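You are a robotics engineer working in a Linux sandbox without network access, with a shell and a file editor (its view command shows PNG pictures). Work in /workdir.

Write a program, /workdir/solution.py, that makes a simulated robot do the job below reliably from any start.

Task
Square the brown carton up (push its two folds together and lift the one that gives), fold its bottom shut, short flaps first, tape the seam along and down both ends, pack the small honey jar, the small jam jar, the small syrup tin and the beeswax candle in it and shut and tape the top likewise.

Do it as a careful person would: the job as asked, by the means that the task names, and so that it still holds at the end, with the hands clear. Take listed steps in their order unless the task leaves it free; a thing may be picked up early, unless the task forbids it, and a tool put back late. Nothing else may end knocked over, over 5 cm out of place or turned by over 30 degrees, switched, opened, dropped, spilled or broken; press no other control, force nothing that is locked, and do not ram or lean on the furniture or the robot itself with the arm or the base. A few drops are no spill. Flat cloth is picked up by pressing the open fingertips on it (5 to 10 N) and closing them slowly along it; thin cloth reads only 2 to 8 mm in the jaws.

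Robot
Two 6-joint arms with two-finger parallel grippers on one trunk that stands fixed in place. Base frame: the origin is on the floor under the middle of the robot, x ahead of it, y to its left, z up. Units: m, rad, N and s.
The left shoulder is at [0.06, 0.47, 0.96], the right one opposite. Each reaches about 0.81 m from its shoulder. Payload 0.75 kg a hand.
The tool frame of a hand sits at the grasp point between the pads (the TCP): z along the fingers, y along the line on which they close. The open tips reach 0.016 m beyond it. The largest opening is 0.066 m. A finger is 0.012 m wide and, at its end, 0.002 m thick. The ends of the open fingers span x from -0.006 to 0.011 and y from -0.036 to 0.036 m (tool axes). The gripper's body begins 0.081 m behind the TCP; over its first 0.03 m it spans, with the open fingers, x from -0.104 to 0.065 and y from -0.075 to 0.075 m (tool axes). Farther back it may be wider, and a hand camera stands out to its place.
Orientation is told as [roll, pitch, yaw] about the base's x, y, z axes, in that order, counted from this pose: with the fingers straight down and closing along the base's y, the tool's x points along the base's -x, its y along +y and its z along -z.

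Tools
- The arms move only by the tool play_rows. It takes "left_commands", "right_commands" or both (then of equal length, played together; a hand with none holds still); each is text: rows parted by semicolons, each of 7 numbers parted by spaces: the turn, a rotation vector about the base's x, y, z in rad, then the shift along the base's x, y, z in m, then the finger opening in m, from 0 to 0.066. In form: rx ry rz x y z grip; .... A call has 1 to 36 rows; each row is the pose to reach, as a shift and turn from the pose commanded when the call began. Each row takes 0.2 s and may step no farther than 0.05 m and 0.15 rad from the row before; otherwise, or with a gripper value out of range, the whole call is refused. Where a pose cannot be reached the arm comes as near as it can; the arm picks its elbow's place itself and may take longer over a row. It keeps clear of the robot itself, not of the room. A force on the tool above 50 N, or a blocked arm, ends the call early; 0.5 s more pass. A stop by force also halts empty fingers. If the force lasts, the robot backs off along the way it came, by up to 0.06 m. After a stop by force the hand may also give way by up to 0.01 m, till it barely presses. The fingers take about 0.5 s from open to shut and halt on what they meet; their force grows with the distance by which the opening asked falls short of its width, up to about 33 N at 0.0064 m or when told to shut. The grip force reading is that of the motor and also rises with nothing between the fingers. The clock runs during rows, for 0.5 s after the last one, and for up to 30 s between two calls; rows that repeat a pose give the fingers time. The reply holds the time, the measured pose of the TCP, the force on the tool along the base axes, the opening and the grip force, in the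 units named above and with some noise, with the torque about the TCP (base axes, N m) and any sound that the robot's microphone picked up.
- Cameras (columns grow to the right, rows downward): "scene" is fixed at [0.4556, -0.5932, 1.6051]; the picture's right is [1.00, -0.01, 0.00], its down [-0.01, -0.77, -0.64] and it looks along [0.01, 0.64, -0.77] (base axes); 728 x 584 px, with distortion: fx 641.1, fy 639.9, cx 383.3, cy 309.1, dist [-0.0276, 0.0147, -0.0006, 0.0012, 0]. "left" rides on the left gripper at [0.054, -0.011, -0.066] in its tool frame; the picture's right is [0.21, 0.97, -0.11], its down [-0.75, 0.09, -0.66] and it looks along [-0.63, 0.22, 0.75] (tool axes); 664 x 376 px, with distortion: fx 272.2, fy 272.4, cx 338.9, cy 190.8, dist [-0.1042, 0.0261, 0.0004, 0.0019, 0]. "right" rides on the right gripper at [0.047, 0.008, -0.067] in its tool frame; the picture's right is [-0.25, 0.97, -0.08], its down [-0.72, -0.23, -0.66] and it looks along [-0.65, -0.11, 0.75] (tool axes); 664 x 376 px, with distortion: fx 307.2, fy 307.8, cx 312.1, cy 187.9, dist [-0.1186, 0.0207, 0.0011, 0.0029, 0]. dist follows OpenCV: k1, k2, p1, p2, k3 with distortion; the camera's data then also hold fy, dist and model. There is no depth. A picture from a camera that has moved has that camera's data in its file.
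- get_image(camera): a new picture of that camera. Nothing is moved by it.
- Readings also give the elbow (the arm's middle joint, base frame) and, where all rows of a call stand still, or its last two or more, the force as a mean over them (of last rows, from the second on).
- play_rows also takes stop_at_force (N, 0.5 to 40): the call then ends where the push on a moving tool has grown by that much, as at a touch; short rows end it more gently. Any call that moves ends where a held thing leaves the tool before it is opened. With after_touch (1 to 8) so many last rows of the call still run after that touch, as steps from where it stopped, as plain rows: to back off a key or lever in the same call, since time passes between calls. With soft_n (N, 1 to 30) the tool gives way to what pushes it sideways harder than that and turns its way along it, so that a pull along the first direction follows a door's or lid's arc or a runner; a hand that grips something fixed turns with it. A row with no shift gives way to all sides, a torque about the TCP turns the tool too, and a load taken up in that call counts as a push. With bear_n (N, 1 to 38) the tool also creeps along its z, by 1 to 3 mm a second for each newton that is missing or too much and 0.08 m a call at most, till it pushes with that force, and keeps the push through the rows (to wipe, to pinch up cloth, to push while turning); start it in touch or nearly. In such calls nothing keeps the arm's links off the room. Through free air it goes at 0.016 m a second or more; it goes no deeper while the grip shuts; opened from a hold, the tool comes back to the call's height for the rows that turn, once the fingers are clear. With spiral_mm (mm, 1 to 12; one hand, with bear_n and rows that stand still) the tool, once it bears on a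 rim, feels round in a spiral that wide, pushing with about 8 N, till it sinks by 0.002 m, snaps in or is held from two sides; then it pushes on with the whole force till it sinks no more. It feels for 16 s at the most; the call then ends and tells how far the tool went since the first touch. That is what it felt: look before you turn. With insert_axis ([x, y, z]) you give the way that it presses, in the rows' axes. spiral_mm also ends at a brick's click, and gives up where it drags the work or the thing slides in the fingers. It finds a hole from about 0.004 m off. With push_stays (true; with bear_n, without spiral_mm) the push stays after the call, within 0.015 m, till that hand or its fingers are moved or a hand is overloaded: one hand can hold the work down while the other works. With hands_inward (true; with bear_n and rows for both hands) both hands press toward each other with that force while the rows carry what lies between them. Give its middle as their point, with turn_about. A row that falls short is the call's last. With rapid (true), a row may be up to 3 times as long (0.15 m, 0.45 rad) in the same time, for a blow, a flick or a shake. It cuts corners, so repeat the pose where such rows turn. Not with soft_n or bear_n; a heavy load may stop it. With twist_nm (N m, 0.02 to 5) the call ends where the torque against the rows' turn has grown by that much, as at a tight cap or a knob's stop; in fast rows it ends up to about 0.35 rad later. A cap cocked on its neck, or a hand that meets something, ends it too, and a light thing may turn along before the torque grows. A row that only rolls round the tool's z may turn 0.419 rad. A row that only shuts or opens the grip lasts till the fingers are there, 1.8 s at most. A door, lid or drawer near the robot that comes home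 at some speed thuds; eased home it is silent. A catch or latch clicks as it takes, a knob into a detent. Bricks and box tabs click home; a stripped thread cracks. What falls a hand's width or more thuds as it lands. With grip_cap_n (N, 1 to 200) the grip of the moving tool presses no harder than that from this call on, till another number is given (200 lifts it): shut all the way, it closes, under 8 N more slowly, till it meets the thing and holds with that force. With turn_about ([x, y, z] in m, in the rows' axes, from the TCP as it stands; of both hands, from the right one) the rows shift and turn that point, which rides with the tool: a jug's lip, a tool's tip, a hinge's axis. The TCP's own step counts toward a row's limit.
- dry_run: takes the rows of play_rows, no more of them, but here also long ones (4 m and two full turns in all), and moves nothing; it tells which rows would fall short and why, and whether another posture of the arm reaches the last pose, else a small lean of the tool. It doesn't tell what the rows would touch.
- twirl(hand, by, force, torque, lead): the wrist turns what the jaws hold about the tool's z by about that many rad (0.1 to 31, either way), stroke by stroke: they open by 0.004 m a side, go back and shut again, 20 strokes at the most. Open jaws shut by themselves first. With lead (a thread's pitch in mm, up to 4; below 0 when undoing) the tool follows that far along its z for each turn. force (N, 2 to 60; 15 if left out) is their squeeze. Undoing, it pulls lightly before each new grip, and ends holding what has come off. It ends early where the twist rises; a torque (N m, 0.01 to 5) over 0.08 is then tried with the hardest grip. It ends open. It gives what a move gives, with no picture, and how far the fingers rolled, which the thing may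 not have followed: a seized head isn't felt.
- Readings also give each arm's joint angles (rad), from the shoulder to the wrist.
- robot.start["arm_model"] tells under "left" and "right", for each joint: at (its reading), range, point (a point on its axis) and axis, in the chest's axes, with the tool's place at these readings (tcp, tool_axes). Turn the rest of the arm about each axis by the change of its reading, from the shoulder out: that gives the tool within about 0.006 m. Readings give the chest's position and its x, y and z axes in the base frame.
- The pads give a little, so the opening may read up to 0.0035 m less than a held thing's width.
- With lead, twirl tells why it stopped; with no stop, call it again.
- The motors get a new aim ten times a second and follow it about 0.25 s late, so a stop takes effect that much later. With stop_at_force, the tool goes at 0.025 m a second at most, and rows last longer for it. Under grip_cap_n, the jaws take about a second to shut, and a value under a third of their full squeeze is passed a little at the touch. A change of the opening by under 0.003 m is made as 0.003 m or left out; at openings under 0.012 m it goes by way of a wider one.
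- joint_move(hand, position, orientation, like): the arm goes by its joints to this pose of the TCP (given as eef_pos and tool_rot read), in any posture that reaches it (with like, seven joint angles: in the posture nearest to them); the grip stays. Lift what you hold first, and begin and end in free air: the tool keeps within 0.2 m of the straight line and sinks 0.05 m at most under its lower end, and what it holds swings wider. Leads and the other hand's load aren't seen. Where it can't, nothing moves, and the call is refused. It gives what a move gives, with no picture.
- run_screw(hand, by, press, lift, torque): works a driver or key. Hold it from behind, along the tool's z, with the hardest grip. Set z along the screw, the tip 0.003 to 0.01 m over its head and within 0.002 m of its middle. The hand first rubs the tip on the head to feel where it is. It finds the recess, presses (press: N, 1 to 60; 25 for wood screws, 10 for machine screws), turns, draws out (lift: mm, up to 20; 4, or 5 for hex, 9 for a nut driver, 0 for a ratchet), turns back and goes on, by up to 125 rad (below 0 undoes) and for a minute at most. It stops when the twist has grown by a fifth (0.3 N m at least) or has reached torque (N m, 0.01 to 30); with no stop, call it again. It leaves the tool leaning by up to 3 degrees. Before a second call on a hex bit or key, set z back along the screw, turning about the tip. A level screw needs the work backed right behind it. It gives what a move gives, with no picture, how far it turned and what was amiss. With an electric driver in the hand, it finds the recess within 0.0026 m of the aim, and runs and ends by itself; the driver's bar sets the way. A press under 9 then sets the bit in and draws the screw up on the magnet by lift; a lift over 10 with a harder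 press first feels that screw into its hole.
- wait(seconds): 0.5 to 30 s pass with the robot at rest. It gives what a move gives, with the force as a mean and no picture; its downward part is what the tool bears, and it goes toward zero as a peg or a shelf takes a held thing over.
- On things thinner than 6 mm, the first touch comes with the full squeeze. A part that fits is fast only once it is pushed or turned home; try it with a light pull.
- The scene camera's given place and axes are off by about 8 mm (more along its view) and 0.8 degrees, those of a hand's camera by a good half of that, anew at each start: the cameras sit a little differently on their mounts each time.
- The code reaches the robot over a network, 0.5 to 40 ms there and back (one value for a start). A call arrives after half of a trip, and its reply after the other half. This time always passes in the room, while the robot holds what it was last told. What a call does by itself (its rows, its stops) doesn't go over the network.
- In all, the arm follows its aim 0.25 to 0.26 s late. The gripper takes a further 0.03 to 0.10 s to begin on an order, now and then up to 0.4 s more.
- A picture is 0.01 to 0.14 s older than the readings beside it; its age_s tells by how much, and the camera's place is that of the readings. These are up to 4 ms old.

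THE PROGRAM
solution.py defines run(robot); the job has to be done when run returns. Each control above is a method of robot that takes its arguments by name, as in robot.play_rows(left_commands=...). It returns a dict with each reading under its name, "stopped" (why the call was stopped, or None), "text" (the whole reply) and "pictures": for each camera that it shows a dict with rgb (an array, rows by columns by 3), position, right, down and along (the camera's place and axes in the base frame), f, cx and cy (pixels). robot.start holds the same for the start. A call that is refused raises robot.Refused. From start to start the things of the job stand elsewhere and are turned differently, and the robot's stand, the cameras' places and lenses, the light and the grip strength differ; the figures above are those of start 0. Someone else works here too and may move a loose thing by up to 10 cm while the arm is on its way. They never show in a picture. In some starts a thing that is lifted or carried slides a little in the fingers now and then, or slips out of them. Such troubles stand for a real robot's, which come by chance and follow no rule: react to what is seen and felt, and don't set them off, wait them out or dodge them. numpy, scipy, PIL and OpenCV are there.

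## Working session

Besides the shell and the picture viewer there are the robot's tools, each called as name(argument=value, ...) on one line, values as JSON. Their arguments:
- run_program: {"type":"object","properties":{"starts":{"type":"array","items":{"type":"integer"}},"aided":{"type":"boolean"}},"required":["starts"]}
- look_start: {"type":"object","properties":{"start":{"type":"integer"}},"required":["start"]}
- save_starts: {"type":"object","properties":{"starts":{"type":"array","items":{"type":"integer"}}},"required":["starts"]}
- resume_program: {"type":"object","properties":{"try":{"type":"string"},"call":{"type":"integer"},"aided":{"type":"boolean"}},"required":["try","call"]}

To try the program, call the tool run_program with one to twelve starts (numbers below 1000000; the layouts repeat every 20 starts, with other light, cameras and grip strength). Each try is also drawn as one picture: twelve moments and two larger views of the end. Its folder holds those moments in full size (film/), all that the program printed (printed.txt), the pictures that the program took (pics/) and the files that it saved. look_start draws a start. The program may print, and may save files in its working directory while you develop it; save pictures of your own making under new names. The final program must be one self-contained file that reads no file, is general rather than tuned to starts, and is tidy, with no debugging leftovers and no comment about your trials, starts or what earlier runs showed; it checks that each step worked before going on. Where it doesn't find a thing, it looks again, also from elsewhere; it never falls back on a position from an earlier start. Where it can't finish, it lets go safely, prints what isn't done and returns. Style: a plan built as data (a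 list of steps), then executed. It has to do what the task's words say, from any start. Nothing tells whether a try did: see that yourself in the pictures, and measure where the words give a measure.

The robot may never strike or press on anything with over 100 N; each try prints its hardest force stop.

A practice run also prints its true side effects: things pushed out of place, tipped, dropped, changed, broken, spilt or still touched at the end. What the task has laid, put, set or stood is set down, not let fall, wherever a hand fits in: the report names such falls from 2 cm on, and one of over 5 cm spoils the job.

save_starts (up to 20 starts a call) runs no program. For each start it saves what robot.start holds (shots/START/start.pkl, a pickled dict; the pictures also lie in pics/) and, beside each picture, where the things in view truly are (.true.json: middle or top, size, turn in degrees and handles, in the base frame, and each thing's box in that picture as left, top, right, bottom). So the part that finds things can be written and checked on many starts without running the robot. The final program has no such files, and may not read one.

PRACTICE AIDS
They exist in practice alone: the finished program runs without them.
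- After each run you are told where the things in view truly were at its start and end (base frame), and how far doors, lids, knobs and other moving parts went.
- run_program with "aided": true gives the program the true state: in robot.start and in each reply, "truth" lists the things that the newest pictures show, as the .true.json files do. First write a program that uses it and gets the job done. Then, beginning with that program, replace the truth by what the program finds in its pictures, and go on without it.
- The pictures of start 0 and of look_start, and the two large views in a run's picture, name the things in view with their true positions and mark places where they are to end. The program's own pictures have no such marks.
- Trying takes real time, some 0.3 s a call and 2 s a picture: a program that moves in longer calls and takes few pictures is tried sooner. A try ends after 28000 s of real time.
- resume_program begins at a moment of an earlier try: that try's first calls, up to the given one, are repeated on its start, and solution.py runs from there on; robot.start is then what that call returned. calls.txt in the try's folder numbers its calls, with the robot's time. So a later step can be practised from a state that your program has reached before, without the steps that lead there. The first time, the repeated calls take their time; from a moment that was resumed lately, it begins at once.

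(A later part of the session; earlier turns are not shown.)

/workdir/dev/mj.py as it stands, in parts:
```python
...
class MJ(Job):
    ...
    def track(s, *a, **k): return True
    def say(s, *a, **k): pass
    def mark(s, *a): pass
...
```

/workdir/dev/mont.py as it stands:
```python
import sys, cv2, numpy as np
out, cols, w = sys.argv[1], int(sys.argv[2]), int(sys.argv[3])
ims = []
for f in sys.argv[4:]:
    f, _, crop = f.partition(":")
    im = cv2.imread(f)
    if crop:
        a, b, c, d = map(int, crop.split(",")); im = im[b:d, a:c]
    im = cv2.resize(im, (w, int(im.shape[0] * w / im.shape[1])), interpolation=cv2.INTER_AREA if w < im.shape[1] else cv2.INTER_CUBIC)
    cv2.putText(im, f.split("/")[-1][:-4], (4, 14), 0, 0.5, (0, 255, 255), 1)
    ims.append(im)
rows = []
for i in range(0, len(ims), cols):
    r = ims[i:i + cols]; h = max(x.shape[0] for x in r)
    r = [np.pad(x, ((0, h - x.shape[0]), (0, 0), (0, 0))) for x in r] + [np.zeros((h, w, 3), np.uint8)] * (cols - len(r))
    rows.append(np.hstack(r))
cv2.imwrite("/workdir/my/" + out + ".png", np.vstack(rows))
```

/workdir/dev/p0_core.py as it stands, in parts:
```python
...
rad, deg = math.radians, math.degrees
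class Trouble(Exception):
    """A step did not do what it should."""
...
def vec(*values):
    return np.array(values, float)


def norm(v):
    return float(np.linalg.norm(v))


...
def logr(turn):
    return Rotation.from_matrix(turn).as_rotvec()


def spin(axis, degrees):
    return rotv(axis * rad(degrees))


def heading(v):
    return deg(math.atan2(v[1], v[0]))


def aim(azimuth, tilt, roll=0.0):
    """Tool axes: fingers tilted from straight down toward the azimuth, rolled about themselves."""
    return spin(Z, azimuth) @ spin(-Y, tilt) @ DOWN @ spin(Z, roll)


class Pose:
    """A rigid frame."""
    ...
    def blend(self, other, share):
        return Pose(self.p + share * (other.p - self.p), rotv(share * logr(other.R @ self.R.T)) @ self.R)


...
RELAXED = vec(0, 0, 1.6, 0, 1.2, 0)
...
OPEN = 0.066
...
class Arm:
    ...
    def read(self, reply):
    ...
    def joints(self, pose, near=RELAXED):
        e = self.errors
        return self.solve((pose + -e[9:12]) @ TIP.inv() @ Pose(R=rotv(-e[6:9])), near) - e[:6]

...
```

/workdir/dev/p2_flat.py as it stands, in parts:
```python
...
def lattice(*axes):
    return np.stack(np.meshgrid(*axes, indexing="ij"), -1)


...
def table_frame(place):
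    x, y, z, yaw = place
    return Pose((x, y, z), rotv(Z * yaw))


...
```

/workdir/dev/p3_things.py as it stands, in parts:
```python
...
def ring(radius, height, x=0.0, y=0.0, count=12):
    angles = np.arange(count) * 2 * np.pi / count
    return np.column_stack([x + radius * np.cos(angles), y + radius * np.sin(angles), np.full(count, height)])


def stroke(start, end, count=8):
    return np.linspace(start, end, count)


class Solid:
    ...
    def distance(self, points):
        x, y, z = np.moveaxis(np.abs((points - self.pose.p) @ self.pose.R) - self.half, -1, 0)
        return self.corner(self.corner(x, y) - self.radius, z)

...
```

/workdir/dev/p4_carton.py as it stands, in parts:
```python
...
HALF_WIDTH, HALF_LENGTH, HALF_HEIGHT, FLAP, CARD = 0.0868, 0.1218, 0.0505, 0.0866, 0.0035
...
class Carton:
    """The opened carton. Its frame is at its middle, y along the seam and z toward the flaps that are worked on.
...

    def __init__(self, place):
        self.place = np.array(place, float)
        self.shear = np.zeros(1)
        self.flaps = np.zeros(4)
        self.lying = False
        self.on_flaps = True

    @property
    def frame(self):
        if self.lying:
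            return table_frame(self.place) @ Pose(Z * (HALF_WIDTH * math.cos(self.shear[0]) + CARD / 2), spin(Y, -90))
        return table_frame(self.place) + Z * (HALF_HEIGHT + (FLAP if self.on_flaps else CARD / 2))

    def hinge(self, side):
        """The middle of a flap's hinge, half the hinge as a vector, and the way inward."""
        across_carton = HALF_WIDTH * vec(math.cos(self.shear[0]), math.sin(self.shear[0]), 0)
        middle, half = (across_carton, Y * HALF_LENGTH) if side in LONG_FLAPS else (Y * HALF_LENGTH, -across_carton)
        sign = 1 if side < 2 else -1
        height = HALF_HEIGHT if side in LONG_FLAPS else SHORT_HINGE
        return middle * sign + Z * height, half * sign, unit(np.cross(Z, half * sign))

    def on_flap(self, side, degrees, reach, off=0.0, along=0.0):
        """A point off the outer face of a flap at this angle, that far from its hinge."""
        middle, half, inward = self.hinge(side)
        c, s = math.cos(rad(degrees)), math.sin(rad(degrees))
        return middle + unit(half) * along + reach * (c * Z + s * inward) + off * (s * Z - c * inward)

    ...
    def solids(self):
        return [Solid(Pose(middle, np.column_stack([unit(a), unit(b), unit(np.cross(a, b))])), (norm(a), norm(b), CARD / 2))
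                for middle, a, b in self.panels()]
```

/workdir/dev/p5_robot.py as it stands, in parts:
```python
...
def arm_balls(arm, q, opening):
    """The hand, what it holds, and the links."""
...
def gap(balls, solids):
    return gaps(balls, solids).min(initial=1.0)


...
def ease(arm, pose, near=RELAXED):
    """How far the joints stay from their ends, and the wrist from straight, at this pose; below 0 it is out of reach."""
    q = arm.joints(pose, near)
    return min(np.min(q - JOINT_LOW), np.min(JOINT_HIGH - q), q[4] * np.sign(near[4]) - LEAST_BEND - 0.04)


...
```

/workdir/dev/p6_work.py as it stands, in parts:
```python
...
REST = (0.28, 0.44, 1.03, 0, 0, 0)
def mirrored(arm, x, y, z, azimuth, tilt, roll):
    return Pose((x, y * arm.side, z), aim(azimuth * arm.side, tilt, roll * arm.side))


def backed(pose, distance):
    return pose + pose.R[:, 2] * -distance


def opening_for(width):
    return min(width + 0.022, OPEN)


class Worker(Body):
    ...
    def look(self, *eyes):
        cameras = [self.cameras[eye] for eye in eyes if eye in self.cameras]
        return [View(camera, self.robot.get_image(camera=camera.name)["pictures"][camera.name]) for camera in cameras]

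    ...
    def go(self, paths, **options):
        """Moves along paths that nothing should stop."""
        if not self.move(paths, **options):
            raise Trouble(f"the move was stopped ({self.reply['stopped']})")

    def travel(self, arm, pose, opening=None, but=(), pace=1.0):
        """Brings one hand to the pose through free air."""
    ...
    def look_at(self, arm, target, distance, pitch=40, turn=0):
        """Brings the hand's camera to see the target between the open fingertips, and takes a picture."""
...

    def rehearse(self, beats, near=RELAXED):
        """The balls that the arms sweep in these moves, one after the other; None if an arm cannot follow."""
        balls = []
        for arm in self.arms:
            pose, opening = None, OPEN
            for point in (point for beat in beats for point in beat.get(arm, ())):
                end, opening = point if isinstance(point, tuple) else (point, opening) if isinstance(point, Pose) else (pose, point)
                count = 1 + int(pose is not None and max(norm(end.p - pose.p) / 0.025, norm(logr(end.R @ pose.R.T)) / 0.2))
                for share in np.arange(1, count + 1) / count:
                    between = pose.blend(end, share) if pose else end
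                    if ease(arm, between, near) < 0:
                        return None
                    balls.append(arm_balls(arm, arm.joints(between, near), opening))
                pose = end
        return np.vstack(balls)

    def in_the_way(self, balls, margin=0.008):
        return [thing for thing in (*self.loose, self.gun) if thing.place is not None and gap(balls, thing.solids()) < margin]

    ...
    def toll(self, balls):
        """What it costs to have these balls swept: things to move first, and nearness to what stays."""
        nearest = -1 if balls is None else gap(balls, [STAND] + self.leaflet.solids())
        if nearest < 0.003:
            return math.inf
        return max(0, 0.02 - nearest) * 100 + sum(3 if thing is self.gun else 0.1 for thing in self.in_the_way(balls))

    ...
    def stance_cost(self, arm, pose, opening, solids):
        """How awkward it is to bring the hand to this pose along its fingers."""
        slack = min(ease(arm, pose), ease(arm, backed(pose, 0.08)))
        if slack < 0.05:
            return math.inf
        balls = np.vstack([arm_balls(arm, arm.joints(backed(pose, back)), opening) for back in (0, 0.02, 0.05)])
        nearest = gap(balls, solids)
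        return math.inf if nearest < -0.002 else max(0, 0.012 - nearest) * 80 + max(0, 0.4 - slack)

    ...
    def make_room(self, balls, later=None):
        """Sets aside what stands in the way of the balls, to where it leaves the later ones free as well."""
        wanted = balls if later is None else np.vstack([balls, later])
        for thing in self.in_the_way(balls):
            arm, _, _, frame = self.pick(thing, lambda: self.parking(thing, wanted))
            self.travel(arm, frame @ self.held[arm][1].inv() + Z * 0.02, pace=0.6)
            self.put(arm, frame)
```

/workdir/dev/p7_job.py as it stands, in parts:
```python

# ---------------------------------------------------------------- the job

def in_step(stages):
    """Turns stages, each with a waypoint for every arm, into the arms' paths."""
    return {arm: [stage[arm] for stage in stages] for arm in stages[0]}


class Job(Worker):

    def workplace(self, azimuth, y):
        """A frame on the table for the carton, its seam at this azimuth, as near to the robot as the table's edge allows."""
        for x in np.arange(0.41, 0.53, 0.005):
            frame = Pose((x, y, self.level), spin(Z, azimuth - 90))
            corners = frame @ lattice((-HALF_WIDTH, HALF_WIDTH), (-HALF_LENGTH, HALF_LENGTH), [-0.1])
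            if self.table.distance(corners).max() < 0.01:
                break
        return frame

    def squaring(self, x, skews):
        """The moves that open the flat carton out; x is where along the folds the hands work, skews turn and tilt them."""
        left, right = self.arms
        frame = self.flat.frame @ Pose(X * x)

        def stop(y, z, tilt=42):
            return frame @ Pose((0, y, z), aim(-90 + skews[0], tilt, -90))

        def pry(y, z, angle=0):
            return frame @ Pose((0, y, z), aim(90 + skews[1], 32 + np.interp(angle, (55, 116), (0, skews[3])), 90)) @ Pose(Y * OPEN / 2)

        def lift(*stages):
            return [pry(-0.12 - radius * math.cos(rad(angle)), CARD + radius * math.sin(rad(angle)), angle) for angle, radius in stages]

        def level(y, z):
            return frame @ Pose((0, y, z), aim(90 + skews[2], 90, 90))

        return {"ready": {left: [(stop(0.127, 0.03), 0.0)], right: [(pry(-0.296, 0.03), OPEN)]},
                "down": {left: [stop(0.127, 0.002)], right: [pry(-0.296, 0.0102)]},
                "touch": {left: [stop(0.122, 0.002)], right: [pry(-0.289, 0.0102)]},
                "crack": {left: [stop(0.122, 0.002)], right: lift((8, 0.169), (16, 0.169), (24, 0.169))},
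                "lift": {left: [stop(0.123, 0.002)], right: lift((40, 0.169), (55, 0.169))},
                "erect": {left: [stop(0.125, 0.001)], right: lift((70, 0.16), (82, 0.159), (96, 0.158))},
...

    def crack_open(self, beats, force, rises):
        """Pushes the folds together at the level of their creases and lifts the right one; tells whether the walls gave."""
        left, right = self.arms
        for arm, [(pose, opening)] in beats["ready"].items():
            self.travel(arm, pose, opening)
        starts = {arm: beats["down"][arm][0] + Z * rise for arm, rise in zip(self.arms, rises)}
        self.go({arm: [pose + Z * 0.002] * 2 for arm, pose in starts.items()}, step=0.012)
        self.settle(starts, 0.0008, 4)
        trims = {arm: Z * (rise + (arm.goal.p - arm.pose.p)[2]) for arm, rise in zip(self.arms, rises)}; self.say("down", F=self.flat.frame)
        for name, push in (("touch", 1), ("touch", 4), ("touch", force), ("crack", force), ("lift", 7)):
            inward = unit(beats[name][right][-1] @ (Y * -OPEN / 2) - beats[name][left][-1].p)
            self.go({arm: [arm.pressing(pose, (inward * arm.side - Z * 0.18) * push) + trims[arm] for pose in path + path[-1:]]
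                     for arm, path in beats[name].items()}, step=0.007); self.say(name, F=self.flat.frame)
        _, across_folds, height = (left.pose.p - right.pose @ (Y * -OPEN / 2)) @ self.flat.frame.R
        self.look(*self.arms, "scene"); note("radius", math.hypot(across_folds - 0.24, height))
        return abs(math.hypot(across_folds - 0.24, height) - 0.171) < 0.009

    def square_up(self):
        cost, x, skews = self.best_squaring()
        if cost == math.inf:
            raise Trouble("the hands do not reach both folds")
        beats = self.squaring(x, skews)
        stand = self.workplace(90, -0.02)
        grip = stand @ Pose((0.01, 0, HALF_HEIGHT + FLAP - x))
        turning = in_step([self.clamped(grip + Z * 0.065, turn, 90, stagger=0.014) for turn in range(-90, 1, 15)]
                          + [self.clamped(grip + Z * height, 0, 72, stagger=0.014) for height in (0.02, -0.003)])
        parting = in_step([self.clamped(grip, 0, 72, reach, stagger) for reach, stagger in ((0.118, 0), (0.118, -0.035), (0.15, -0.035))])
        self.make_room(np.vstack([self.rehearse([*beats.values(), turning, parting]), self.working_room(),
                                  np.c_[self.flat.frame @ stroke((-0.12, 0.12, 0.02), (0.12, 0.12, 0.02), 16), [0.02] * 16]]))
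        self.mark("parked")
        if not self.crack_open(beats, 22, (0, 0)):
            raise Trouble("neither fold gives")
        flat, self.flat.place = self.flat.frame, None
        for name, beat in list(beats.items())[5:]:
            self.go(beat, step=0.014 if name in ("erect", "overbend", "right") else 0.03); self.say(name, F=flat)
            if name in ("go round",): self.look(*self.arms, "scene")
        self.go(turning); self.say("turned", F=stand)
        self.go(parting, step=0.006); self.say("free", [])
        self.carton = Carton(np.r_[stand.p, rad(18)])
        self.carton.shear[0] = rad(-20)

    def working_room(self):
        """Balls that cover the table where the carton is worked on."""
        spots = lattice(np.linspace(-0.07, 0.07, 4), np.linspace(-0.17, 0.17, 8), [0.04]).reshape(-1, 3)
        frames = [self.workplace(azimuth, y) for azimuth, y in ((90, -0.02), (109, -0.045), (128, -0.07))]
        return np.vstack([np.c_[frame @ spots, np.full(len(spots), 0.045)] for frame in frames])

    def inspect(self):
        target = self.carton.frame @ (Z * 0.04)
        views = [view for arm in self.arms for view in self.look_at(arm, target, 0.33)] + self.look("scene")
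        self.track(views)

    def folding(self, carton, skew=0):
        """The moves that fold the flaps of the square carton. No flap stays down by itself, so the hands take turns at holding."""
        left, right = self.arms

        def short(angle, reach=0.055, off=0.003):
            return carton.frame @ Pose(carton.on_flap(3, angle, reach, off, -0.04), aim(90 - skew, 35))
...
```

```bash
cd /workdir/dev && python3 - <<'E'
s=open("p6_work.py").read()
a=s.index("    def rehearse("); b=s.index("    def in_the_way")
s=s[:a]+'''    def sweep(self, arm, path, near=RELAXED):
        """How much slack the joints keep along the path, and the balls that the arm sweeps."""
        pose, opening, slack, balls = None, OPEN, 1.0, []
        for point in path:
            end, opening = point if isinstance(point, tuple) else (point, opening) if isinstance(point, Pose) else (pose, point)
            count = 1 + int(pose is not None and max(norm(end.p - pose.p) / 0.025, norm(logr(end.R @ pose.R.T)) / 0.2))
            for share in np.arange(1, count + 1) / count:
                between = pose.blend(end, share) if pose else end
                slack = min(slack, ease(arm, between, near))
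                balls.append(arm_balls(arm, arm.joints(between, near), opening))
            if slack < 0:
                break
            pose = end
        return slack, np.vstack(balls)

    def easiest(self, arm, make, choices, solids=(), near=RELAXED):
        """Of the choices, the one for which the arm follows make(*choice) best; of equally good ones, the first."""
        def cost(choice):
            slack, balls = self.sweep(arm, make(*choice), near)
            nearest = gap(balls[balls[:, 3] > 0.017], solids)
            if slack < 0.02 or nearest < -0.004:
                return math.inf
            return self.toll(balls) + 8 * max(0, 0.2 - slack) + 100 * max(0, 0.01 - nearest)

        total, choice = min((cost(choice) + number / len(choices) / 2, choice) for number, choice in enumerate(choices))
        if total == math.inf:
            raise Trouble(f"the {arm.name} hand finds no way to do it")
        note("easiest", make.__name__, choice, "%.1f" % total)
        return choice

'''+s[b:]
s=s.replace("nearest = -1 if balls is None else gap(","nearest = gap(")
s=s.replace('''def opening_for(''','''def variants(*options):
    """All combinations of the options, those that stray least from each one's first value coming first."""
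    picks = sorted(itertools.product(*(range(len(values)) for values in options)), key=norm)
    return [tuple(values[i] for values, i in zip(options, pick)) for pick in picks]


def opening_for(''')
open("p6_work.py","w").write(s)
s=open("p7_job.py").read()
a=s.index("    def crack_open("); b=s.index("    def square_up")
crack=s[a:b]
open("p7_job.py","w").write('''

# ---------------------------------------------------------------- the job

def path_of(arm, beats):
    return [point for beat in beats.values() for point in beat.get(arm, ())]


def standing(frame, shear=0.0, on_flaps=True):
    carton = Carton(np.r_[frame.p, rad(heading(frame.R[:, 0]))])
    carton.shear[0], carton.on_flaps = rad(shear), on_flaps
    return carton


class Job(Worker):

    def workplace(self, azimuth, y):
        """A frame on the table for the carton, its seam at this azimuth, as near to the robot as the table's edge allows."""
        for x in np.arange(0.41, 0.53, 0.005):
            frame = Pose((x, y, self.level), spin(Z, azimuth - 90))
            if self.table.distance(frame @ ring(0.095, -0.1)).max() < 0:
                break
        return frame

    def squaring(self, x, stop_turn=0, pry_turn=0, pry_tilt=32):
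        """The moves that open the flat carton out; x is where along the folds the hands work."""
        left, right = self.arms
        frame = self.flat.frame @ Pose(X * x)

        def stop(y, z):
            return frame @ Pose((0, y, z), aim(-90 + stop_turn, 42, -90))

        def pry(y, z, angle=0):
            return frame @ Pose((0, y, z), aim(90 + pry_turn, np.interp(angle, (55, 116), (32, pry_tilt)), 90)) @ Pose(Y * OPEN / 2)

        def lift(*stages):
            return [pry(-0.12 - radius * math.cos(rad(angle)), CARD + radius * math.sin(rad(angle)), angle) for angle, radius in stages]

        return {"ready": {left: [(stop(0.127, 0.03), 0.0)], right: [(pry(-0.296, 0.03), OPEN)]},
                "down": {left: [stop(0.127, 0.002)], right: [pry(-0.296, 0.0102)]},
                "touch": {left: [stop(0.122, 0.002)], right: [pry(-0.289, 0.0102)]},
                "crack": {left: [stop(0.122, 0.002)], right: lift((8, 0.169), (16, 0.169), (24, 0.169))},
                "lift": {left: [stop(0.123, 0.002)], right: lift((40, 0.169), (55, 0.169))},
                "erect": {left: [stop(0.125, 0.001)], right: lift((70, 0.16), (82, 0.159), (96, 0.158))},
                "give way": {left: [stop(0.155, 0.04), (stop(0.27, 0.12), OPEN)]},
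                "overbend": {right: lift((106, 0.157), (116, 0.157), (125, 0.159), (131, 0.161), (131, 0.161), (131, 0.161),
                                         (122, 0.17), (109, 0.176), (96, 0.18), (88, 0.21))}}

'''+crack+'''    def square_up(self):
        left, right = self.arms
        x, *pry = self.easiest(right, lambda x, *pry: path_of(right, self.squaring(x, 0, *pry)),
                               variants((0, -0.025, 0.025), (0, 12, -12, 24, -24), (32, 45, 58)))
        stop = self.easiest(left, lambda *stop: path_of(left, self.squaring(x, *stop)), variants((0, 12, -12, 24, 36)))
        beats = self.squaring(x, *stop, *pry)
        self.make_room(np.vstack([self.sweep(arm, path_of(arm, beats))[1] for arm in self.arms] + [self.working_room(),
                                 np.c_[self.flat.frame @ stroke((-0.12, 0.12, 0.02), (0.12, 0.12, 0.02), 16), [0.02] * 16]]))
        self.mark("parked")
        if not self.crack_open(beats, 22, (0, 0)):
            raise Trouble("neither fold gives")
        flat, self.flat.place = self.flat.frame, None
        for name, beat in list(beats.items())[5:]:
            self.go(beat, step=0.03 if name == "give way" else 0.014); self.say(name, F=flat)
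        self.carton = standing(flat @ Pose(Y * -0.035), -24)
        self.carton.lying = True

    def working_room(self):
        """Balls that cover the table where the carton is worked on."""
        spots = lattice(np.linspace(-0.07, 0.07, 4), np.linspace(-0.17, 0.17, 8), [0.04]).reshape(-1, 3)
        frames = [self.workplace(azimuth, y) for azimuth, y in ((90, -0.02), (109, -0.045), (128, -0.07))]
        return np.vstack([np.c_[frame @ spots, np.full(len(spots), 0.045)] for frame in frames])

    def inspect(self, *arms):
        target = self.carton.frame @ (Z * 0.04)
        views = [view for arm in arms or self.arms for view in self.look_at(arm, target, 0.33)] + self.look("scene")
        self.track(views)

    def work(self, arm, path, tag, **options):
        self.go({arm: path + path[-1:]}, **{"step": 0.012, "turn": 0.1, **options}); self.say(tag, F=self.carton.frame)
        self.track(self.look(*self.arms, "scene"), peek=True)

    def pinch(self, arm, pose, opening=0.05):
        self.travel(arm, backed(pose, 0.06), opening)
        self.go({arm: [pose] * 2 + [0.0] * 4}, step=0.015); self.say("pinch %.4f" % arm.width, [arm], F=self.carton.frame)
        if not 0.001 < arm.width < 0.006:
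            raise Trouble("the fingers missed the flap")

    def let_go(self, arm):
        self.go({arm: [0.04] * 3 + [backed(arm.goal, 0.06)]}, step=0.02)

    def stand_up(self):
        """Takes the lying carton by its upper bottom flap and tips it onto its top flaps; the hand keeps hold of it."""
        right, lying = self.right, self.carton
        self.inspect()

        def tipping(tilt, y, azimuth):
            grip = Pose(lying.on_flap(0, 0, FLAP - 0.025, 0, -0.05), aim(90, tilt))
            path = [table_frame(lying.place).blend(self.workplace(azimuth, y), angle / 90) @ lying.tipped(angle) @ grip
                    for angle in range(0, 91, 10)]
            return [backed(path[0], 0.06)] + path

        tilt, y, azimuth = self.easiest(right, tipping, variants((20, 10, 30, 0), (-0.05, -0.08, -0.11), (100, 90)))
        _, first, *path = tipping(tilt, y, azimuth)
        self.pinch(right, first)
        self.carton = standing(self.workplace(azimuth, y) @ Pose(lying.hinge(0)[0] - vec(HALF_WIDTH, 0, HALF_HEIGHT)))
        self.work(right, path, "tipped")

    def fold_first(self):
        """With the right hand holding the far flap, folds the left short flap so far in that it stays down."""
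        left, carton = self.left, self.carton

        def push(angle, off=0.003):
            x, tilt = (np.interp(angle, (0, 60, 90, 145), values) for values in ((0.035, 0.035, 0, 0), (42, 42, 30, 23)))
            return carton.frame @ Pose(carton.on_flap(1, angle, 0.05, off, -x), aim(-90, tilt))

        self.travel(left, push(0, 0.065), OPEN)
        for angles in ((0,), (20, 40), (60, 90), (110, 130, 145, 158)):
            self.work(left, [push(angle) for angle in angles], "first %d" % angles[-1], step=0.008)
        self.work(left, [push(120), push(90), push(80, 0.04)], "first off", step=0.02)
        carton.flaps[1] = rad(87)

    def fold_rest(self):
        left, right = self.arms

        def far_flap(angle):
            return self.carton.frame @ Pose(self.carton.hinge(0)[0], spin(Y, -angle)) @ Pose((0, 0.088, 0.05), aim(-90, 40))

        self.pinch(left, far_flap(0), 0.04)
        self.let_go(right)
        flaps = self.carton.flaps
        carton = self.carton = standing(self.workplace(128, -0.07), 0, self.carton.on_flaps)
        carton.flaps = flaps
        self.travel(right, mirrored(right, *REST))
        self.work(left, [far_flap(0)], "dragged", step=0.01, turn=0.06)

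        def short(turn, tilt, x):
            return [(carton.frame @ Pose(carton.on_flap(3, angle, reach, off, x), aim(90 + turn, tilt)), 0.0)
                    for angle, reach, off in ((0, 0.055, 0.03), (0, 0.055, 0.003), (30, 0.055, 0.003), (60, 0.045, 0.003), (90, 0.033, 0))]

        def near(turn, tilt):
            return [(carton.frame @ Pose(carton.on_flap(2, angle, 0.065, off, 0.03), aim(turn, tilt)), 0.0)
                    for angle, off in ((0, 0.03), (0, 0.005), (25, 0.005), (50, 0.005), (70, 0.005), (90, 0))]

        def far(angle, off):
            return carton.frame @ Pose(carton.on_flap(0, angle, 0.065, off, 0.03) - X * 0.02, aim(-90, np.interp(angle, (30, 90), (34, 42))))

        first, *path = short(*self.easiest(right, short, variants((0, -15, -30), (38, 48), (0, -0.02, 0.02)), carton.solids()[4:7]))
        self.travel(right, *first)
        self.work(right, path, "second", step=0.008)
        self.work(left, [far_flap(angle) for angle in (16, 32, 48)], "far 48")
        carton.flaps[:] = np.radians([48, 87, 0, 87])
        self.go({right: [backed(right.goal, 0.05)]})
        first, *path = near(*self.easiest(right, near, variants((27, 45, 10, 65), (38, 28))))
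        self.travel(right, *first)
        self.work(right, path, "near", step=0.01)
        self.go({left: [far_flap(30)]})
        self.let_go(left)
        carton.flaps[:] = np.radians([28, 90, 90, 90])
        self.travel(left, far(15, 0.01) + Z * 0.03, 0.04)
        self.work(left, [far(15, 0.01), far(30, 0.003), far(50, 0.003), far(70, 0.003), far(90, 0)], "far", step=0.01)
        carton.flaps[:] = rad(90)
        self.work(right, [backed(right.goal, 0.06)], "free")
''')
s=open("p4_carton.py").read()
s=s.replace('''        if self.lying:
            return table_frame(self.place) @ Pose(Z * (HALF_WIDTH * math.cos(self.shear[0]) + CARD / 2), spin(Y, -90))
        return table_frame(self.place) + Z * (HALF_HEIGHT + (FLAP if self.on_flaps else CARD / 2))
''','''        return table_frame(self.place) @ self.tipped(0 if self.lying else 90)

    def tipped(self, degrees):
        """Its frame over the table when it is raised so far from lying on its near wall."""
        side, end = HALF_WIDTH * math.cos(self.shear[0]) + CARD / 2, HALF_HEIGHT + (FLAP if self.on_flaps else CARD / 2)
        return Pose(Z * (side * math.cos(rad(degrees)) + end * math.sin(rad(degrees))), spin(Y, degrees - 90))
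''')
open("p4_carton.py","w").write(s)
E
cat > mj_extra.py <<'E'
LOG = []
def note(*a):
    if a[0] == "easiest" and os.environ.get("V"): print("   ", *a[1:])
def _c(s, *a): Job.crack_open(s, *a); return True
MJ.crack_open = _c
def _p(s, arm, *a):
    s.between[arm.name] = 0.0024; Job.pinch(s, arm, *a); s.between[arm.name] = 0
MJ.pinch = _p
E
cat > m2 <<'E'
#!/bin/bash
# m2 "steps": mock on all layouts with two processes
cd /workdir/dev; python3 mj.py "$1" $(seq 0 9) > /tmp/a.txt 2>&1 & python3 mj.py "$1" $(seq 10 19) > /tmp/b.txt 2>&1; wait; cat /tmp/a.txt /tmp/b.txt | awk '/ ok /{ok=ok" "$1":"$3; next}{print substr($0,1,230)}END{print "ok:",ok}'
E
chmod +x m2; ./m2 "square_up stand_up fold_first fold_rest"
```

```text
2 stand_up the right hand finds no way to do it ['stand_up:118', 'easiest:170'] hon(53,17)(61,18) syr(36,23)(34,26)
3 stand_up the right hand finds no way to do it ['stand_up:118', 'easiest:170'] hon(55,-18)(58,-42) can(48,-19)(49,-45)
5 stand_up the right hand finds no way to do it ['stand_up:118', 'easiest:170'] jam(39,18)(41,26)
7 stand_up the right hand finds no way to do it ['stand_up:118', 'easiest:170'] jam(48,26)(43,32)
8 stand_up the right hand finds no way to do it ['stand_up:118', 'easiest:170'] hon(37,-32)(32,-36) syr(60,22)(58,38)
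9 stand_up the right hand finds no way to do it ['stand_up:118', 'easiest:170'] jam(47,24)(46,30)
10 stand_up the right hand finds no way to do it ['stand_up:118', 'easiest:170'] can(38,-32)(44,-36)
11 stand_up the right hand finds no way to do it ['stand_up:118', 'easiest:170'] hon(37,-36)(32,-40) can(44,16)(56,23)
13 stand_up the right hand finds no way to do it ['stand_up:118', 'easiest:170'] can(45,25)(41,32)
14 stand_up the right hand finds no way to do it ['stand_up:118', 'easiest:170'] syr(39,31)(35,33)
15 stand_up the right hand finds no way to do it ['stand_up:118', 'easiest:170'] hon(36,-37)(34,-43) can(51,20)(56,24)
16 stand_up the right hand finds no way to do it ['stand_up:118', 'easiest:170'] jam(44,-29)(40,-33) syr(35,28)(31,32)
17 stand_up the right hand finds no way to do it ['stand_up:118', 'easiest:170'] hon(54,20)(47,27) jam(36,-37)(40,-40)
18 stand_up the right hand finds no way to do it ['stand_up:118', 'easiest:170']
19 stand_up the right hand finds no way to do it ['stand_up:118', 'easiest:170'] jam(54,16)(64,29)
ok:  0:144s/4s 1:127s/3s 4:144s/4s 6:147s/6s 12:116s/2s
```

```bash
cd /workdir/dev && ls ../runs/061_start8/film | head -20; python3 mont.py a 2 1400 ../runs/061_start8/film/*end* 2>&1 | tail -1
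```

```text
00_0s.png
01_14s.png
02_37s.png
03_61s.png
04_97s.png
05_118s.png
06_135s.png
07_160s.png
08_181s.png
09_200s.png
10_212s.png
11_216s.png
AttributeError: 'NoneType' object has no attribute 'shape'
```

View /workdir/runs/061_start8/film.png

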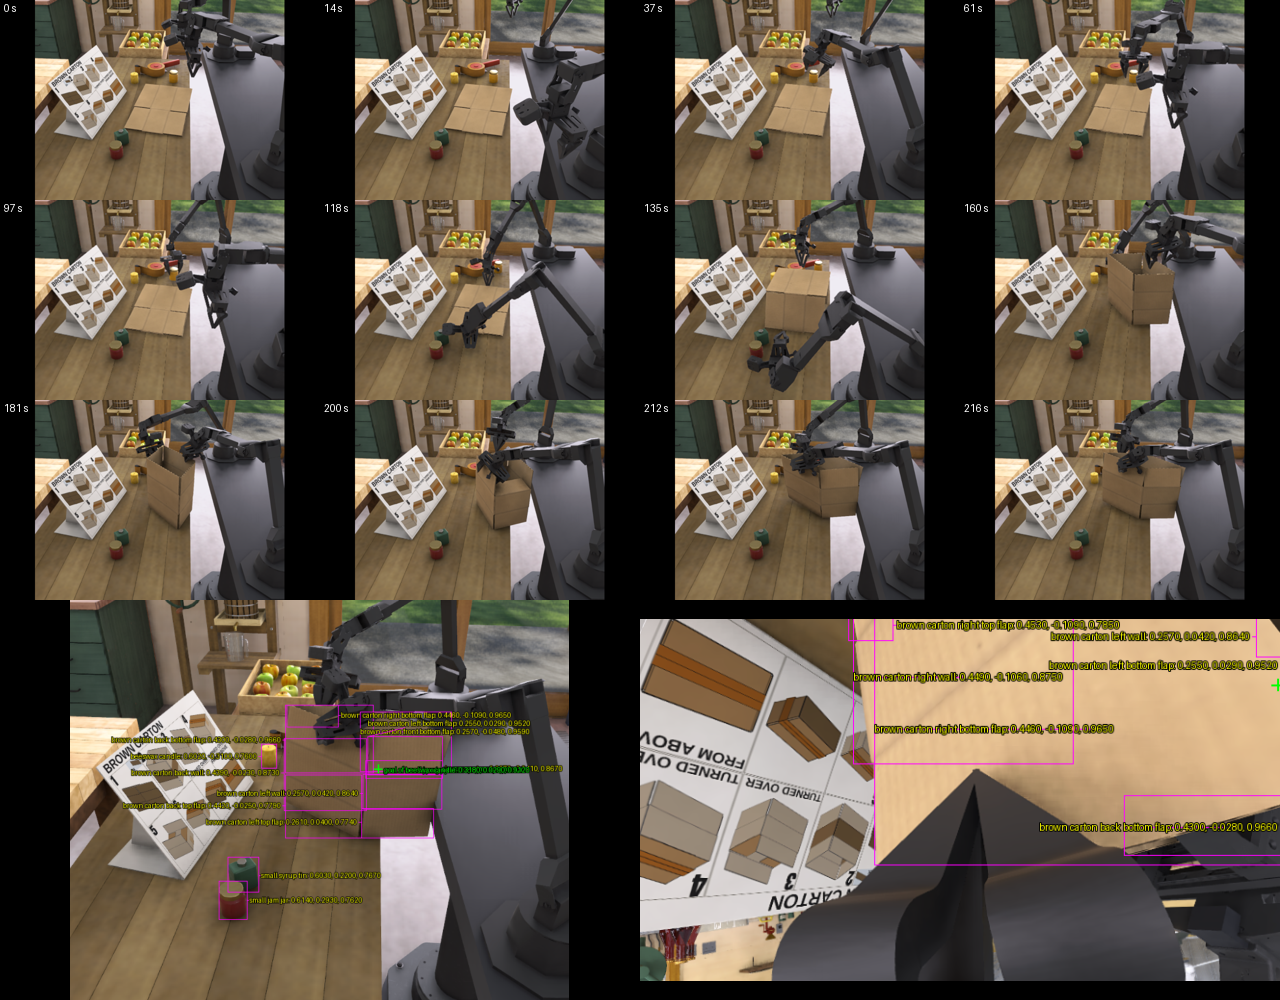

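```bash
cd /workdir/dev && python3 - <<'E'
s=open("p7_job.py").read()
s=s.replace('''    def pinch(self, arm, pose, opening=0.05):
        self.travel(arm, backed(pose, 0.06), opening)
        self.go({arm: [pose] * 2 + [0.0] * 4}, step=0.015)''','''    def pinch(self, arm, pose, opening, *then):
        self.travel(arm, backed(pose, 0.05), opening)
        self.go({arm: [pose, pose, *then] + [0.0] * 4}, step=0.015)''')
s=s.replace('''            path = [table_frame(lying.place).blend(self.workplace(azimuth, y), angle / 90) @ lying.tipped(angle) @ grip
                    for angle in range(0, 91, 10)]
            return [backed(path[0], 0.06)] + path
''','''            path = [table_frame(lying.place).blend(self.workplace(azimuth, y), (angle - 20) / 70) @ lying.tipped(angle) @ grip
                    for angle in range(20, 91, 10)]
            astride = Pose(lying.frame @ grip.p, path[0].R)
            return [backed(astride, 0.05), astride] + path
''')
s=s.replace('''        _, first, *path = tipping(tilt, y, azimuth)
        self.pinch(right, first)''','''        _, astride, raised, *path = tipping(tilt, y, azimuth)
        self.pinch(right, astride, OPEN, 0.016, 0.016, raised)''')
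open("p7_job.py","w").write(s)
E
./m2 "square_up stand_up fold_first fold_rest"; V=1 python3 mj.py "square_up stand_up fold_first fold_rest" 8 11 12;  ./mkd survey square_up stand_up fold_first fold_rest
```

```text
2 fold_rest the right arm does not reach [ 0.505 -0.13   1.039] (joints [ 0.6   0.91  0.21  0.17  1.95 -1.08]) ['fold_rest:146', 'let_go:105', 'go:60'] hon(53,17)(61,18) syr(36,23)(34,26)
ok:  0:143s/4s 1:126s/3s 3:128s/3s 4:143s/4s 5:116s/2s 6:145s/6s 7:115s/2s 8:129s/3s 9:116s/2s 10:113s/2s 11:128s/3s 12:115s/2s 13:114s/2s 14:112s/2s 15:127s/3s 16:126s/3s 17:129s/3s 18:98s/1s 19:112s/2s
    <lambda> (0, 0, 32) 0.1
    <lambda> (0,) 0.1
    tipping (20, -0.05, 100) 0.0
    short (0, 38, 0) 0.0
    near (27, 38) 0.0
8 ok 129s/3s hon(37,-32)(32,-36) syr(60,22)(58,38)
    <lambda> (0, 0, 32) 0.1
    <lambda> (0,) 0.0
    tipping (20, -0.05, 100) 0.0
    short (0, 38, 0) 0.0
    near (27, 38) 0.0
11 ok 128s/3s hon(37,-36)(32,-40) can(44,16)(56,23)
    <lambda> (0, 0, 32) 0.1
    <lambda> (0,) 0.0
    tipping (20, -0.05, 90) 0.1
    short (0, 38, -0.02) 0.0
    near (27, 38) 0.0
12 ok 115s/2s syr(47,-34)(43,-40)
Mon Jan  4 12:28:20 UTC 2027
```

```bash
cd /workdir/dev && sed -i 's/return \[backed(astride, 0.05), astride\] + path/return [backed(astride, 0.05), astride, *path, backed(path[-1], 0.05)]/; s/_, astride, raised, \*path = tipping/_, astride, raised, *path, _ = tipping/; s/\[0.04\] \* 3 + \[backed(arm.goal, 0.06)\]/[0.04] * 3 + [backed(arm.goal, 0.05)]/' p7_job.py && python3 mj.py "square_up stand_up fold_first fold_rest" 2 && ./mkd survey square_up stand_up fold_first fold_rest
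```

```text
2 ok 127s/3s hon(53,17)(61,18) syr(36,23)(34,26)
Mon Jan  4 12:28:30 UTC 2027
```

resume_program(try="061_start8", call=71, aided=true)

```text
start 8: the program ran to its end; ended at 176 s after 48 calls; force stops 0; side effects: gift carton left bottom is still touched; gift carton back bottom is still touched; gift carton front bottom is still touched; picture: runs/062_start8/film.png
truly, at the start (base frame, m): brown carton middle [0.453, 0.035, 0.733], turned -101.0 degrees; small honey jar middle [0.37, -0.324, 0.765], turned -25.0 degrees; brown carton inside top [0.41, 0.044, 0.82], turned -101.0 degrees; small jam jar middle [0.614, 0.293, 0.762], turned -13.0 degrees; small syrup tin middle [0.603, 0.22, 0.767], turned 33.0 degrees; beeswax candle middle [0.602, -0.31, 0.76], turned -23.0 degrees; brown carton back bottom flap middle [0.329, -0.114, 0.743], turned to 0.0 degrees (shut 90.0, open 0.0); brown carton back wall middle [0.422, -0.131, 0.743], turned to 178.0 degrees (shut 90.0, open 0.0); brown carton left bottom flap middle [0.372, 0.087, 0.74], turned to 0.0 degrees (shut 90.0, open 0.0); brown carton front bottom flap middle [0.361, 0.053, 0.733], turned to 0.0 degrees (shut 90.0, open 0.0); brown carton back top flap middle [0.514, -0.149, 0.743], turned to 0.0 degrees (shut 90.0, open 0.0); brown carton left wall middle [0.46, 0.07, 0.74], turned to 2.0 degrees (shut 90.0, open 0.0); brown carton left top flap middle [0.548, 0.053, 0.74], turned to 0.0 degrees (shut 90.0, open 0.0); brown carton front top flap middle [0.546, 0.018, 0.733], turned to 0.0 degrees (shut 90.0, open 0.0); red tape gun middle [0.451, -0.45, 0.76], turned 31.0 degrees
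truly, at the end (base frame, m): brown carton middle [0.414, -0.046, 0.868], turned -84.0 degrees; small honey jar middle [0.337, -0.45, 0.765], turned -24.0 degrees; brown carton inside top [0.501, -0.036, 0.912], turned -84.0 degrees; small jam jar middle [0.614, 0.293, 0.762], turned -13.0 degrees; small syrup tin middle [0.573, 0.363, 0.767], turned 33.0 degrees; beeswax candle middle [0.602, -0.31, 0.76], turned -23.0 degrees; brown carton left bottom flap middle [0.472, 0.023, 0.958], turned to -1.5 degrees (shut 90.0, open 0.0); brown carton back bottom flap middle [0.549, -0.151, 0.961], turned to 2.8 degrees (shut 90.0, open 0.0); brown carton right bottom flap middle [0.494, -0.22, 0.958], turned to -1.5 degrees (shut 90.0, open 0.0); brown carton front bottom flap middle [0.418, -0.045, 0.961], turned to 4.8 degrees (shut 90.0, open 0.0); brown carton left wall middle [0.471, 0.022, 0.868], turned to 45.0 degrees (shut 90.0, open 0.0); brown carton back wall middle [0.551, -0.151, 0.868], turned to 135.0 degrees (shut 90.0, open 0.0); brown carton right wall middle [0.495, -0.219, 0.868], turned to 45.0 degrees (shut 90.0, open 0.0); brown carton left top flap middle [0.471, 0.023, 0.778], turned to -0.6 degrees (shut 90.0, open 0.0); brown carton front top flap middle [0.415, -0.046, 0.774], turned to 0.4 degrees (shut 90.0, open 0.0); brown carton right top flap middle [0.494, -0.22, 0.778], turned to -1.8 degrees (shut 90.0, open 0.0)
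truly, parts that move: brown carton back bottom flap turns from 90 (shut) to 0 (open) degrees: 0 at the start, -1.2 to 4.9 on the way, 2.8 at the end; brown carton back wall turns from 90 (shut) to 0 (open) degrees: 178 at the start, 84.1 to 178 on the way, 135 at the end; brown carton left bottom flap turns from 90 (shut) to 0 (open) degrees: 0 at the start, -1.5 to 0 on the way, -1.5 at the end; brown carton front bottom flap turns from 90 (shut) to 0 (open) degrees: 0 at the start, 0 to 4.8 on the way, 4.8 at the end; brown carton back top flap turns from 90 (shut) to 0 (open) degrees: 0 at the start, 0 to 6 on the way, 5.2 at the end; brown carton left wall turns from 90 (shut) to 0 (open) degrees: 2 at the start, 2 to 95.9 on the way, 45 at the end; brown carton left top flap turns from 90 (shut) to 0 (open) degrees: 0 at the start, -0.6 to 0 on the way, -0.6 at the end; brown carton front top flap turns from 90 (shut) to 0 (open) degrees: 0 at the start, 0 to 2.1 on the way, 0.4 at the end
resumed 061_start8 parked 0.0004
TROUBLE fold_first the move was stopped (stopped in row 4 (right hand): the arm was blocked; the commanded pose is now the measured one) [1385, 1345, 1022]
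```

```bash
cd /workdir/dev && ./nt 62 square_up
```

```text
== 062_start8
MARK square_up call 27 t=150.3
guess (-2,16,0) yaw-1 sh-24/-25 fl(0,0,0,0)/(0,0,0,0) dz-1
easiest tipping (20, -0.05, 100) 0.0
pinch 0.0024 R(152,-86,78) e(-3,0,0) F(-1,1,1) lw=64
tipped L(-66,253,93) e(-2,1,-1) F(5,-8,2) R(87,-50,113) e(0,0,1) F(-16,-7,-4) lw=48
guess (-25,-54,0) yaw2 sh0/-41 fl(0,0,0,0)/(0,0,0,0) dz0
MARK stand_up call 38 t=168.2
first 0 L(46,138,97) e(11,13,0) F(-13,34,5) R(108,-95,110) e(21,-45,-2) F(-7,-23,-1) kb=5 kt=4 fb=5 lw=46
guess (-59,-21,0) yaw5 sh0/-44 fl(0,0,0,0)/(5,-1,5,-2) dz0
first 40 L(54,107,96) e(19,15,9) F(-12,36,8) R(119,-125,110) e(33,-75,-2) F(-10,-32,-4) kb=4 kt=6 fb=5 lw=46 rt=-2
guess (-72,10,0) yaw5 sh0/-43 fl(0,0,0,0)/(4,-1,5,-2) dz-1
TEXT 48 stopped in row 4 (right hand): the arm was blocked; the commanded pose is now the measured one
TROUBLE the move was stopped (stopped in row 4 (right hand): the arm was blocked; the commanded pose is now the measured one)
```

```bash
cd /workdir/dev && python3 - <<'E'
s=open("p7_job.py").read()
s=s.replace('''            grip = Pose(lying.on_flap(0, 0, FLAP - 0.025, 0, -0.05), aim(90, tilt))
            path = [table_frame(lying.place).blend(self.workplace(azimuth, y), (angle - 20) / 70) @ lying.tipped(angle) @ grip
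                    for angle in range(20, 91, 10)]''','''            grip = Pose(lying.on_flap(0, 0, FLAP - 0.025, 0, -0.05), aim(90, tilt))
            end = self.workplace(azimuth, y) @ Pose(-lying.skew)
            path = [table_frame(lying.place).blend(end, (angle - 20) / 70) @ lying.tipped(angle) @ grip for angle in range(20, 91, 10)]''')
s=s.replace('''standing(self.workplace(azimuth, y) @ Pose(lying.hinge(0)[0] - vec(HALF_WIDTH, 0, HALF_HEIGHT)))''','''standing(self.workplace(azimuth, y) @ Pose(-lying.skew), deg(lying.shear[0]))''')
s=s.replace("variants((20, 10, 30, 0), (-0.05, -0.08, -0.11), (100, 90))","variants((20, 10, 30, 0), (-0.06, -0.09, -0.12, -0.15), (100, 90))")
s=s.replace('''        left, carton = self.left, self.carton

        def push(''','''        left = self.left
        self.inspect(left)
        clearance = 0.03 + HALF_WIDTH * max(0, -math.tan(self.carton.shear[0]))
        carton = standing(table_frame(self.carton.place) @ Pose(self.carton.skew), 0, self.carton.on_flaps)

        def push(''')
s=s.replace('''        self.travel(left, push(0, 0.065), OPEN)
''','''        self.travel(left, push(0, clearance), OPEN)
        self.carton = carton
''')
open("p7_job.py","w").write(s)
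s=open("p4_carton.py").read()
s=s.replace('''    def hinge(self''','''    @property
    def skew(self):
        """How far the shear has shifted the far wall."""
        return HALF_WIDTH * vec(math.cos(self.shear[0]) - 1, math.sin(self.shear[0]), 0)

    def hinge(self''')
open("p4_carton.py","w").write(s)
E
python3 mj.py "square_up stand_up fold_first fold_rest" 8 && ./mkd survey square_up stand_up fold_first fold_rest; head -3 ../runs/062_start8/calls.txt | cut -c1-100
```

```text
8 ok 131s/3s hon(37,-32)(32,-36) syr(60,22)(58,38)
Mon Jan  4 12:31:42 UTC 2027
1 1.5 s joint_move
2 2.8 s joint_move
3 3.7 s play_rows
```

resume_program(try="062_start8", call=98, aided=true)

```text
start 8: the program ran to its end; ended at 227 s after 66 calls; force stops 0; side effects: gift carton left bottom is still touched; gift carton back bottom is still touched; picture: runs/063_start8/film.png
truly, at the start (base frame, m): brown carton middle [0.453, 0.035, 0.733], turned -101.0 degrees; small honey jar middle [0.37, -0.324, 0.765], turned -25.0 degrees; brown carton inside top [0.41, 0.044, 0.82], turned -101.0 degrees; small jam jar middle [0.614, 0.293, 0.762], turned -13.0 degrees; small syrup tin middle [0.603, 0.22, 0.767], turned 33.0 degrees; beeswax candle middle [0.602, -0.31, 0.76], turned -23.0 degrees; brown carton back bottom flap middle [0.329, -0.114, 0.743], turned to 0.0 degrees (shut 90.0, open 0.0); brown carton back wall middle [0.422, -0.131, 0.743], turned to 178.0 degrees (shut 90.0, open 0.0); brown carton left bottom flap middle [0.372, 0.087, 0.74], turned to 0.0 degrees (shut 90.0, open 0.0); brown carton front bottom flap middle [0.361, 0.053, 0.733], turned to 0.0 degrees (shut 90.0, open 0.0); brown carton back top flap middle [0.514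, -0.149, 0.743], turned to 0.0 degrees (shut 90.0, open 0.0); brown carton left wall middle [0.46, 0.07, 0.74], turned to 2.0 degrees (shut 90.0, open 0.0); brown carton left top flap middle [0.548, 0.053, 0.74], turned to 0.0 degrees (shut 90.0, open 0.0); brown carton front top flap middle [0.546, 0.018, 0.733], turned to 0.0 degrees (shut 90.0, open 0.0); red tape gun middle [0.451, -0.45, 0.76], turned 31.0 degrees
truly, at the end (base frame, m): brown carton inside top [0.34, -0.066, 0.912], turned -43.0 degrees; small jam jar middle [0.614, 0.293, 0.762], turned -13.0 degrees; small syrup tin middle [0.573, 0.363, 0.767], turned 33.0 degrees; beeswax candle middle [0.602, -0.31, 0.76], turned -23.0 degrees; brown carton back bottom flap middle [0.417, -0.055, 0.957], turned to 25.4 degrees (shut 90.0, open 0.0); brown carton right bottom flap middle [0.446, -0.172, 0.957], turned to -5.3 degrees (shut 90.0, open 0.0); brown carton back wall middle [0.43, -0.042, 0.868], turned to 107.1 degrees (shut 90.0, open 0.0); brown carton right wall middle [0.444, -0.169, 0.868], turned to 72.9 degrees (shut 90.0, open 0.0); brown carton left bottom flap middle [0.285, -0.035, 0.937], turned to 59.2 degrees (shut 90.0, open 0.0); brown carton front bottom flap middle [0.268, -0.143, 0.957], turned to -25.4 degrees (shut 90.0, open 0.0); brown carton left wall middle [0.266, -0.002, 0.868], turned to 72.9 degrees (shut 90.0, open 0.0); brown carton back top flap middle [0.431, -0.04, 0.774], turned to -2.6 degrees (shut 90.0, open 0.0); brown carton right top flap middle [0.444, -0.169, 0.778], turned to 0.0 degrees (shut 90.0, open 0.0); brown carton left top flap middle [0.266, -0.002, 0.778], turned to -1.0 degrees (shut 90.0, open 0.0); red tape gun middle [0.451, -0.45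, 0.76], turned 31.0 degrees; carton leaflet middle [0.779, -0.022, 0.864], turned -104.0 degrees
truly, parts that move: brown carton back bottom flap turns from 90 (shut) to 0 (open) degrees: 0 at the start, -2 to 38 on the way, 25.4 at the end; brown carton back wall turns from 90 (shut) to 0 (open) degrees: 178 at the start, 84.1 to 178 on the way, 107.1 at the end; brown carton left bottom flap turns from 90 (shut) to 0 (open) degrees: 0 at the start, 0 to 115.8 on the way, 59.2 at the end; brown carton front bottom flap turns from 90 (shut) to 0 (open) degrees: 0 at the start, -37.4 to 0 on the way, -25.4 at the end; brown carton back top flap turns from 90 (shut) to 0 (open) degrees: 0 at the start, -3.5 to 2.7 on the way, -2.6 at the end; brown carton left wall turns from 90 (shut) to 0 (open) degrees: 2 at the start, 2 to 95.9 on the way, 72.9 at the end; brown carton left top flap turns from 90 (shut) to 0 (open) degrees: 0 at the start, -1 to 0 on the way, -1 at the end; brown carton front top flap turns from 90 (shut) to 0 (open) degrees: 0 at the start, -5 to 5.9 on the way, 1.4 at the end
resumed 062_start8 square_up 0.0002
TROUBLE fold_rest the move was stopped (stopped in row 3 (left hand): the held thing left the tool; the commanded pose is now the measured one) [1438, 1350, 1027]
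```

```bash
cd /workdir/dev && ./nt 63 -; grep -n "150.3" ../runs/062_start8/calls.txt
```

```text
== 063_start8
guess (-2,16,0) yaw-1 sh-24/-25 fl(0,0,0,0)/(0,0,0,0) dz-1
easiest tipping (20, -0.06, 90) 0.0
pinch 0.0024 R(152,-86,78) e(-3,0,0) F(0,0,0) lw=64
tipped L(-118,174,94) e(-2,0,-1) F(7,-7,2) R(80,-87,114) e(1,-1,2) F(-13,-10,-3) ft=2 lw=50
guess (-17,-15,0) yaw2 sh-25/-39 fl(0,0,0,0)/(0,0,0,0) dz1
MARK stand_up call 11 t=168.6
guess (-16,-15,0) yaw1 sh-25/-39 fl(0,0,0,0)/(0,0,0,0) dz0
first 0 L(37,128,96) e(2,3,-1) F(-12,9,-2) R(85,-46,113) e(1,-1,1) F(-11,-9,-3) ft=2 lb=3 lw=88
guess (0,-1,0) yaw-1 sh0/-2 fl(0,0,0,0)/(0,3,0,0) dz0
first 40 L(46,105,90) e(11,13,3) F(-11,19,1) R(91,-54,112) e(7,-8,-1) F(-10,-13,-1) lb=18 lw=92
guess (-5,11,0) yaw-1 sh0/2 fl(0,0,0,0)/(0,18,0,0) dz-1
first 90 L(16,82,63) e(16,10,13) F(-3,12,6) R(87,-52,111) e(4,-7,-1) F(-8,-9,0) kb=-2 kt=-4 ft=6 lb=67 lw=90
guess (5,14,0) yaw-6 sh0/0 fl(0,0,0,0)/(-2,67,0,0) dz-1
first 158 L(5,91,39) e(5,-10,37) F(5,-7,13) R(82,-45,112) e(-2,0,0) F(-8,-5,-1) kt=2 lb=115 lw=88
guess (5,-4,0) yaw-1 sh0/-2 fl(0,0,0,0)/(-1,116,0,0) dz-1
first off L(10,77,93) e(-2,-2,-2) F(-2,0,-6) R(82,-44,112) e(-2,1,-1) F(-7,-5,1) kt=3 lb=67 lw=88
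guess (5,-5,0) yaw-1 sh0/-2 fl(0,0,0,0)/(-1,67,0,0) dz-1
MARK fold_first call 35 t=185.6
pinch 0.0024 L(87,89,98) e(0,1,-2) F(-16,11,0) kt=3 lb=66 lw=88
dragged L(89,87,98) e(2,-1,-2) F(2,-13,2) R(-331,-213,165) e(0,-1,2) F(7,-3,5) lb=66 lw=87
guess (-1,-5,0) yaw0 sh0/-3 fl(0,87,0,0)/(0,66,0,0) dz-1
easiest short (0, 38, 0) 0.0
second L(90,89,98) e(4,1,-2) F(2,-4,0) R(0,-109,44) e(0,-20,-3) F(-8,-8,6) fb=-10 lb=66 lw=84 rb=3
guess (1,-16,0) yaw3 sh0/-6 fl(0,87,0,0)/(1,66,-10,3) dz-1
far 48 L(52,90,101) e(2,2,17) F(7,24,14) R(-1,-111,44) e(-1,-22,-3) F(-14,-10,4) kb=2 fb=-17 lb=66 lw=80 rb=2
guess (35,-19,0) yaw-2 sh0/-9 fl(0,87,0,0)/(2,66,-17,2) dz-2
easiest near (27, 38) 0.0
near L(47,86,92) e(-3,-2,8) F(1,5,5) R(-14,-39,72) e(8,-9,21) F(3,-5,21) kb=38 fb=-37 lb=69 lw=76 rb=-8
guess (-1,-19,0) yaw-5 sh0/-14 fl(48,87,0,87)/(38,69,-37,-8) dz-1
far L(15,22,84) e(13,-8,34) F(8,-1,22) R(-14,-40,71) e(8,-10,20) F(-1,-7,19) kb=32 fb=-35 lb=55 lw=64 rb=-12
guess (23,-25,0) yaw-16 sh0/-25 fl(28,90,90,90)/(32,55,-35,-12) dz-1
TEXT 66 stopped in row 3 (left hand): the held thing left the tool; the commanded pose is now the measured one
TROUBLE the move was stopped (stopped in row 3 (left hand): the held thing left the tool; the commanded pose is now the measured one)
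98:98 150.3 s play_rows
```

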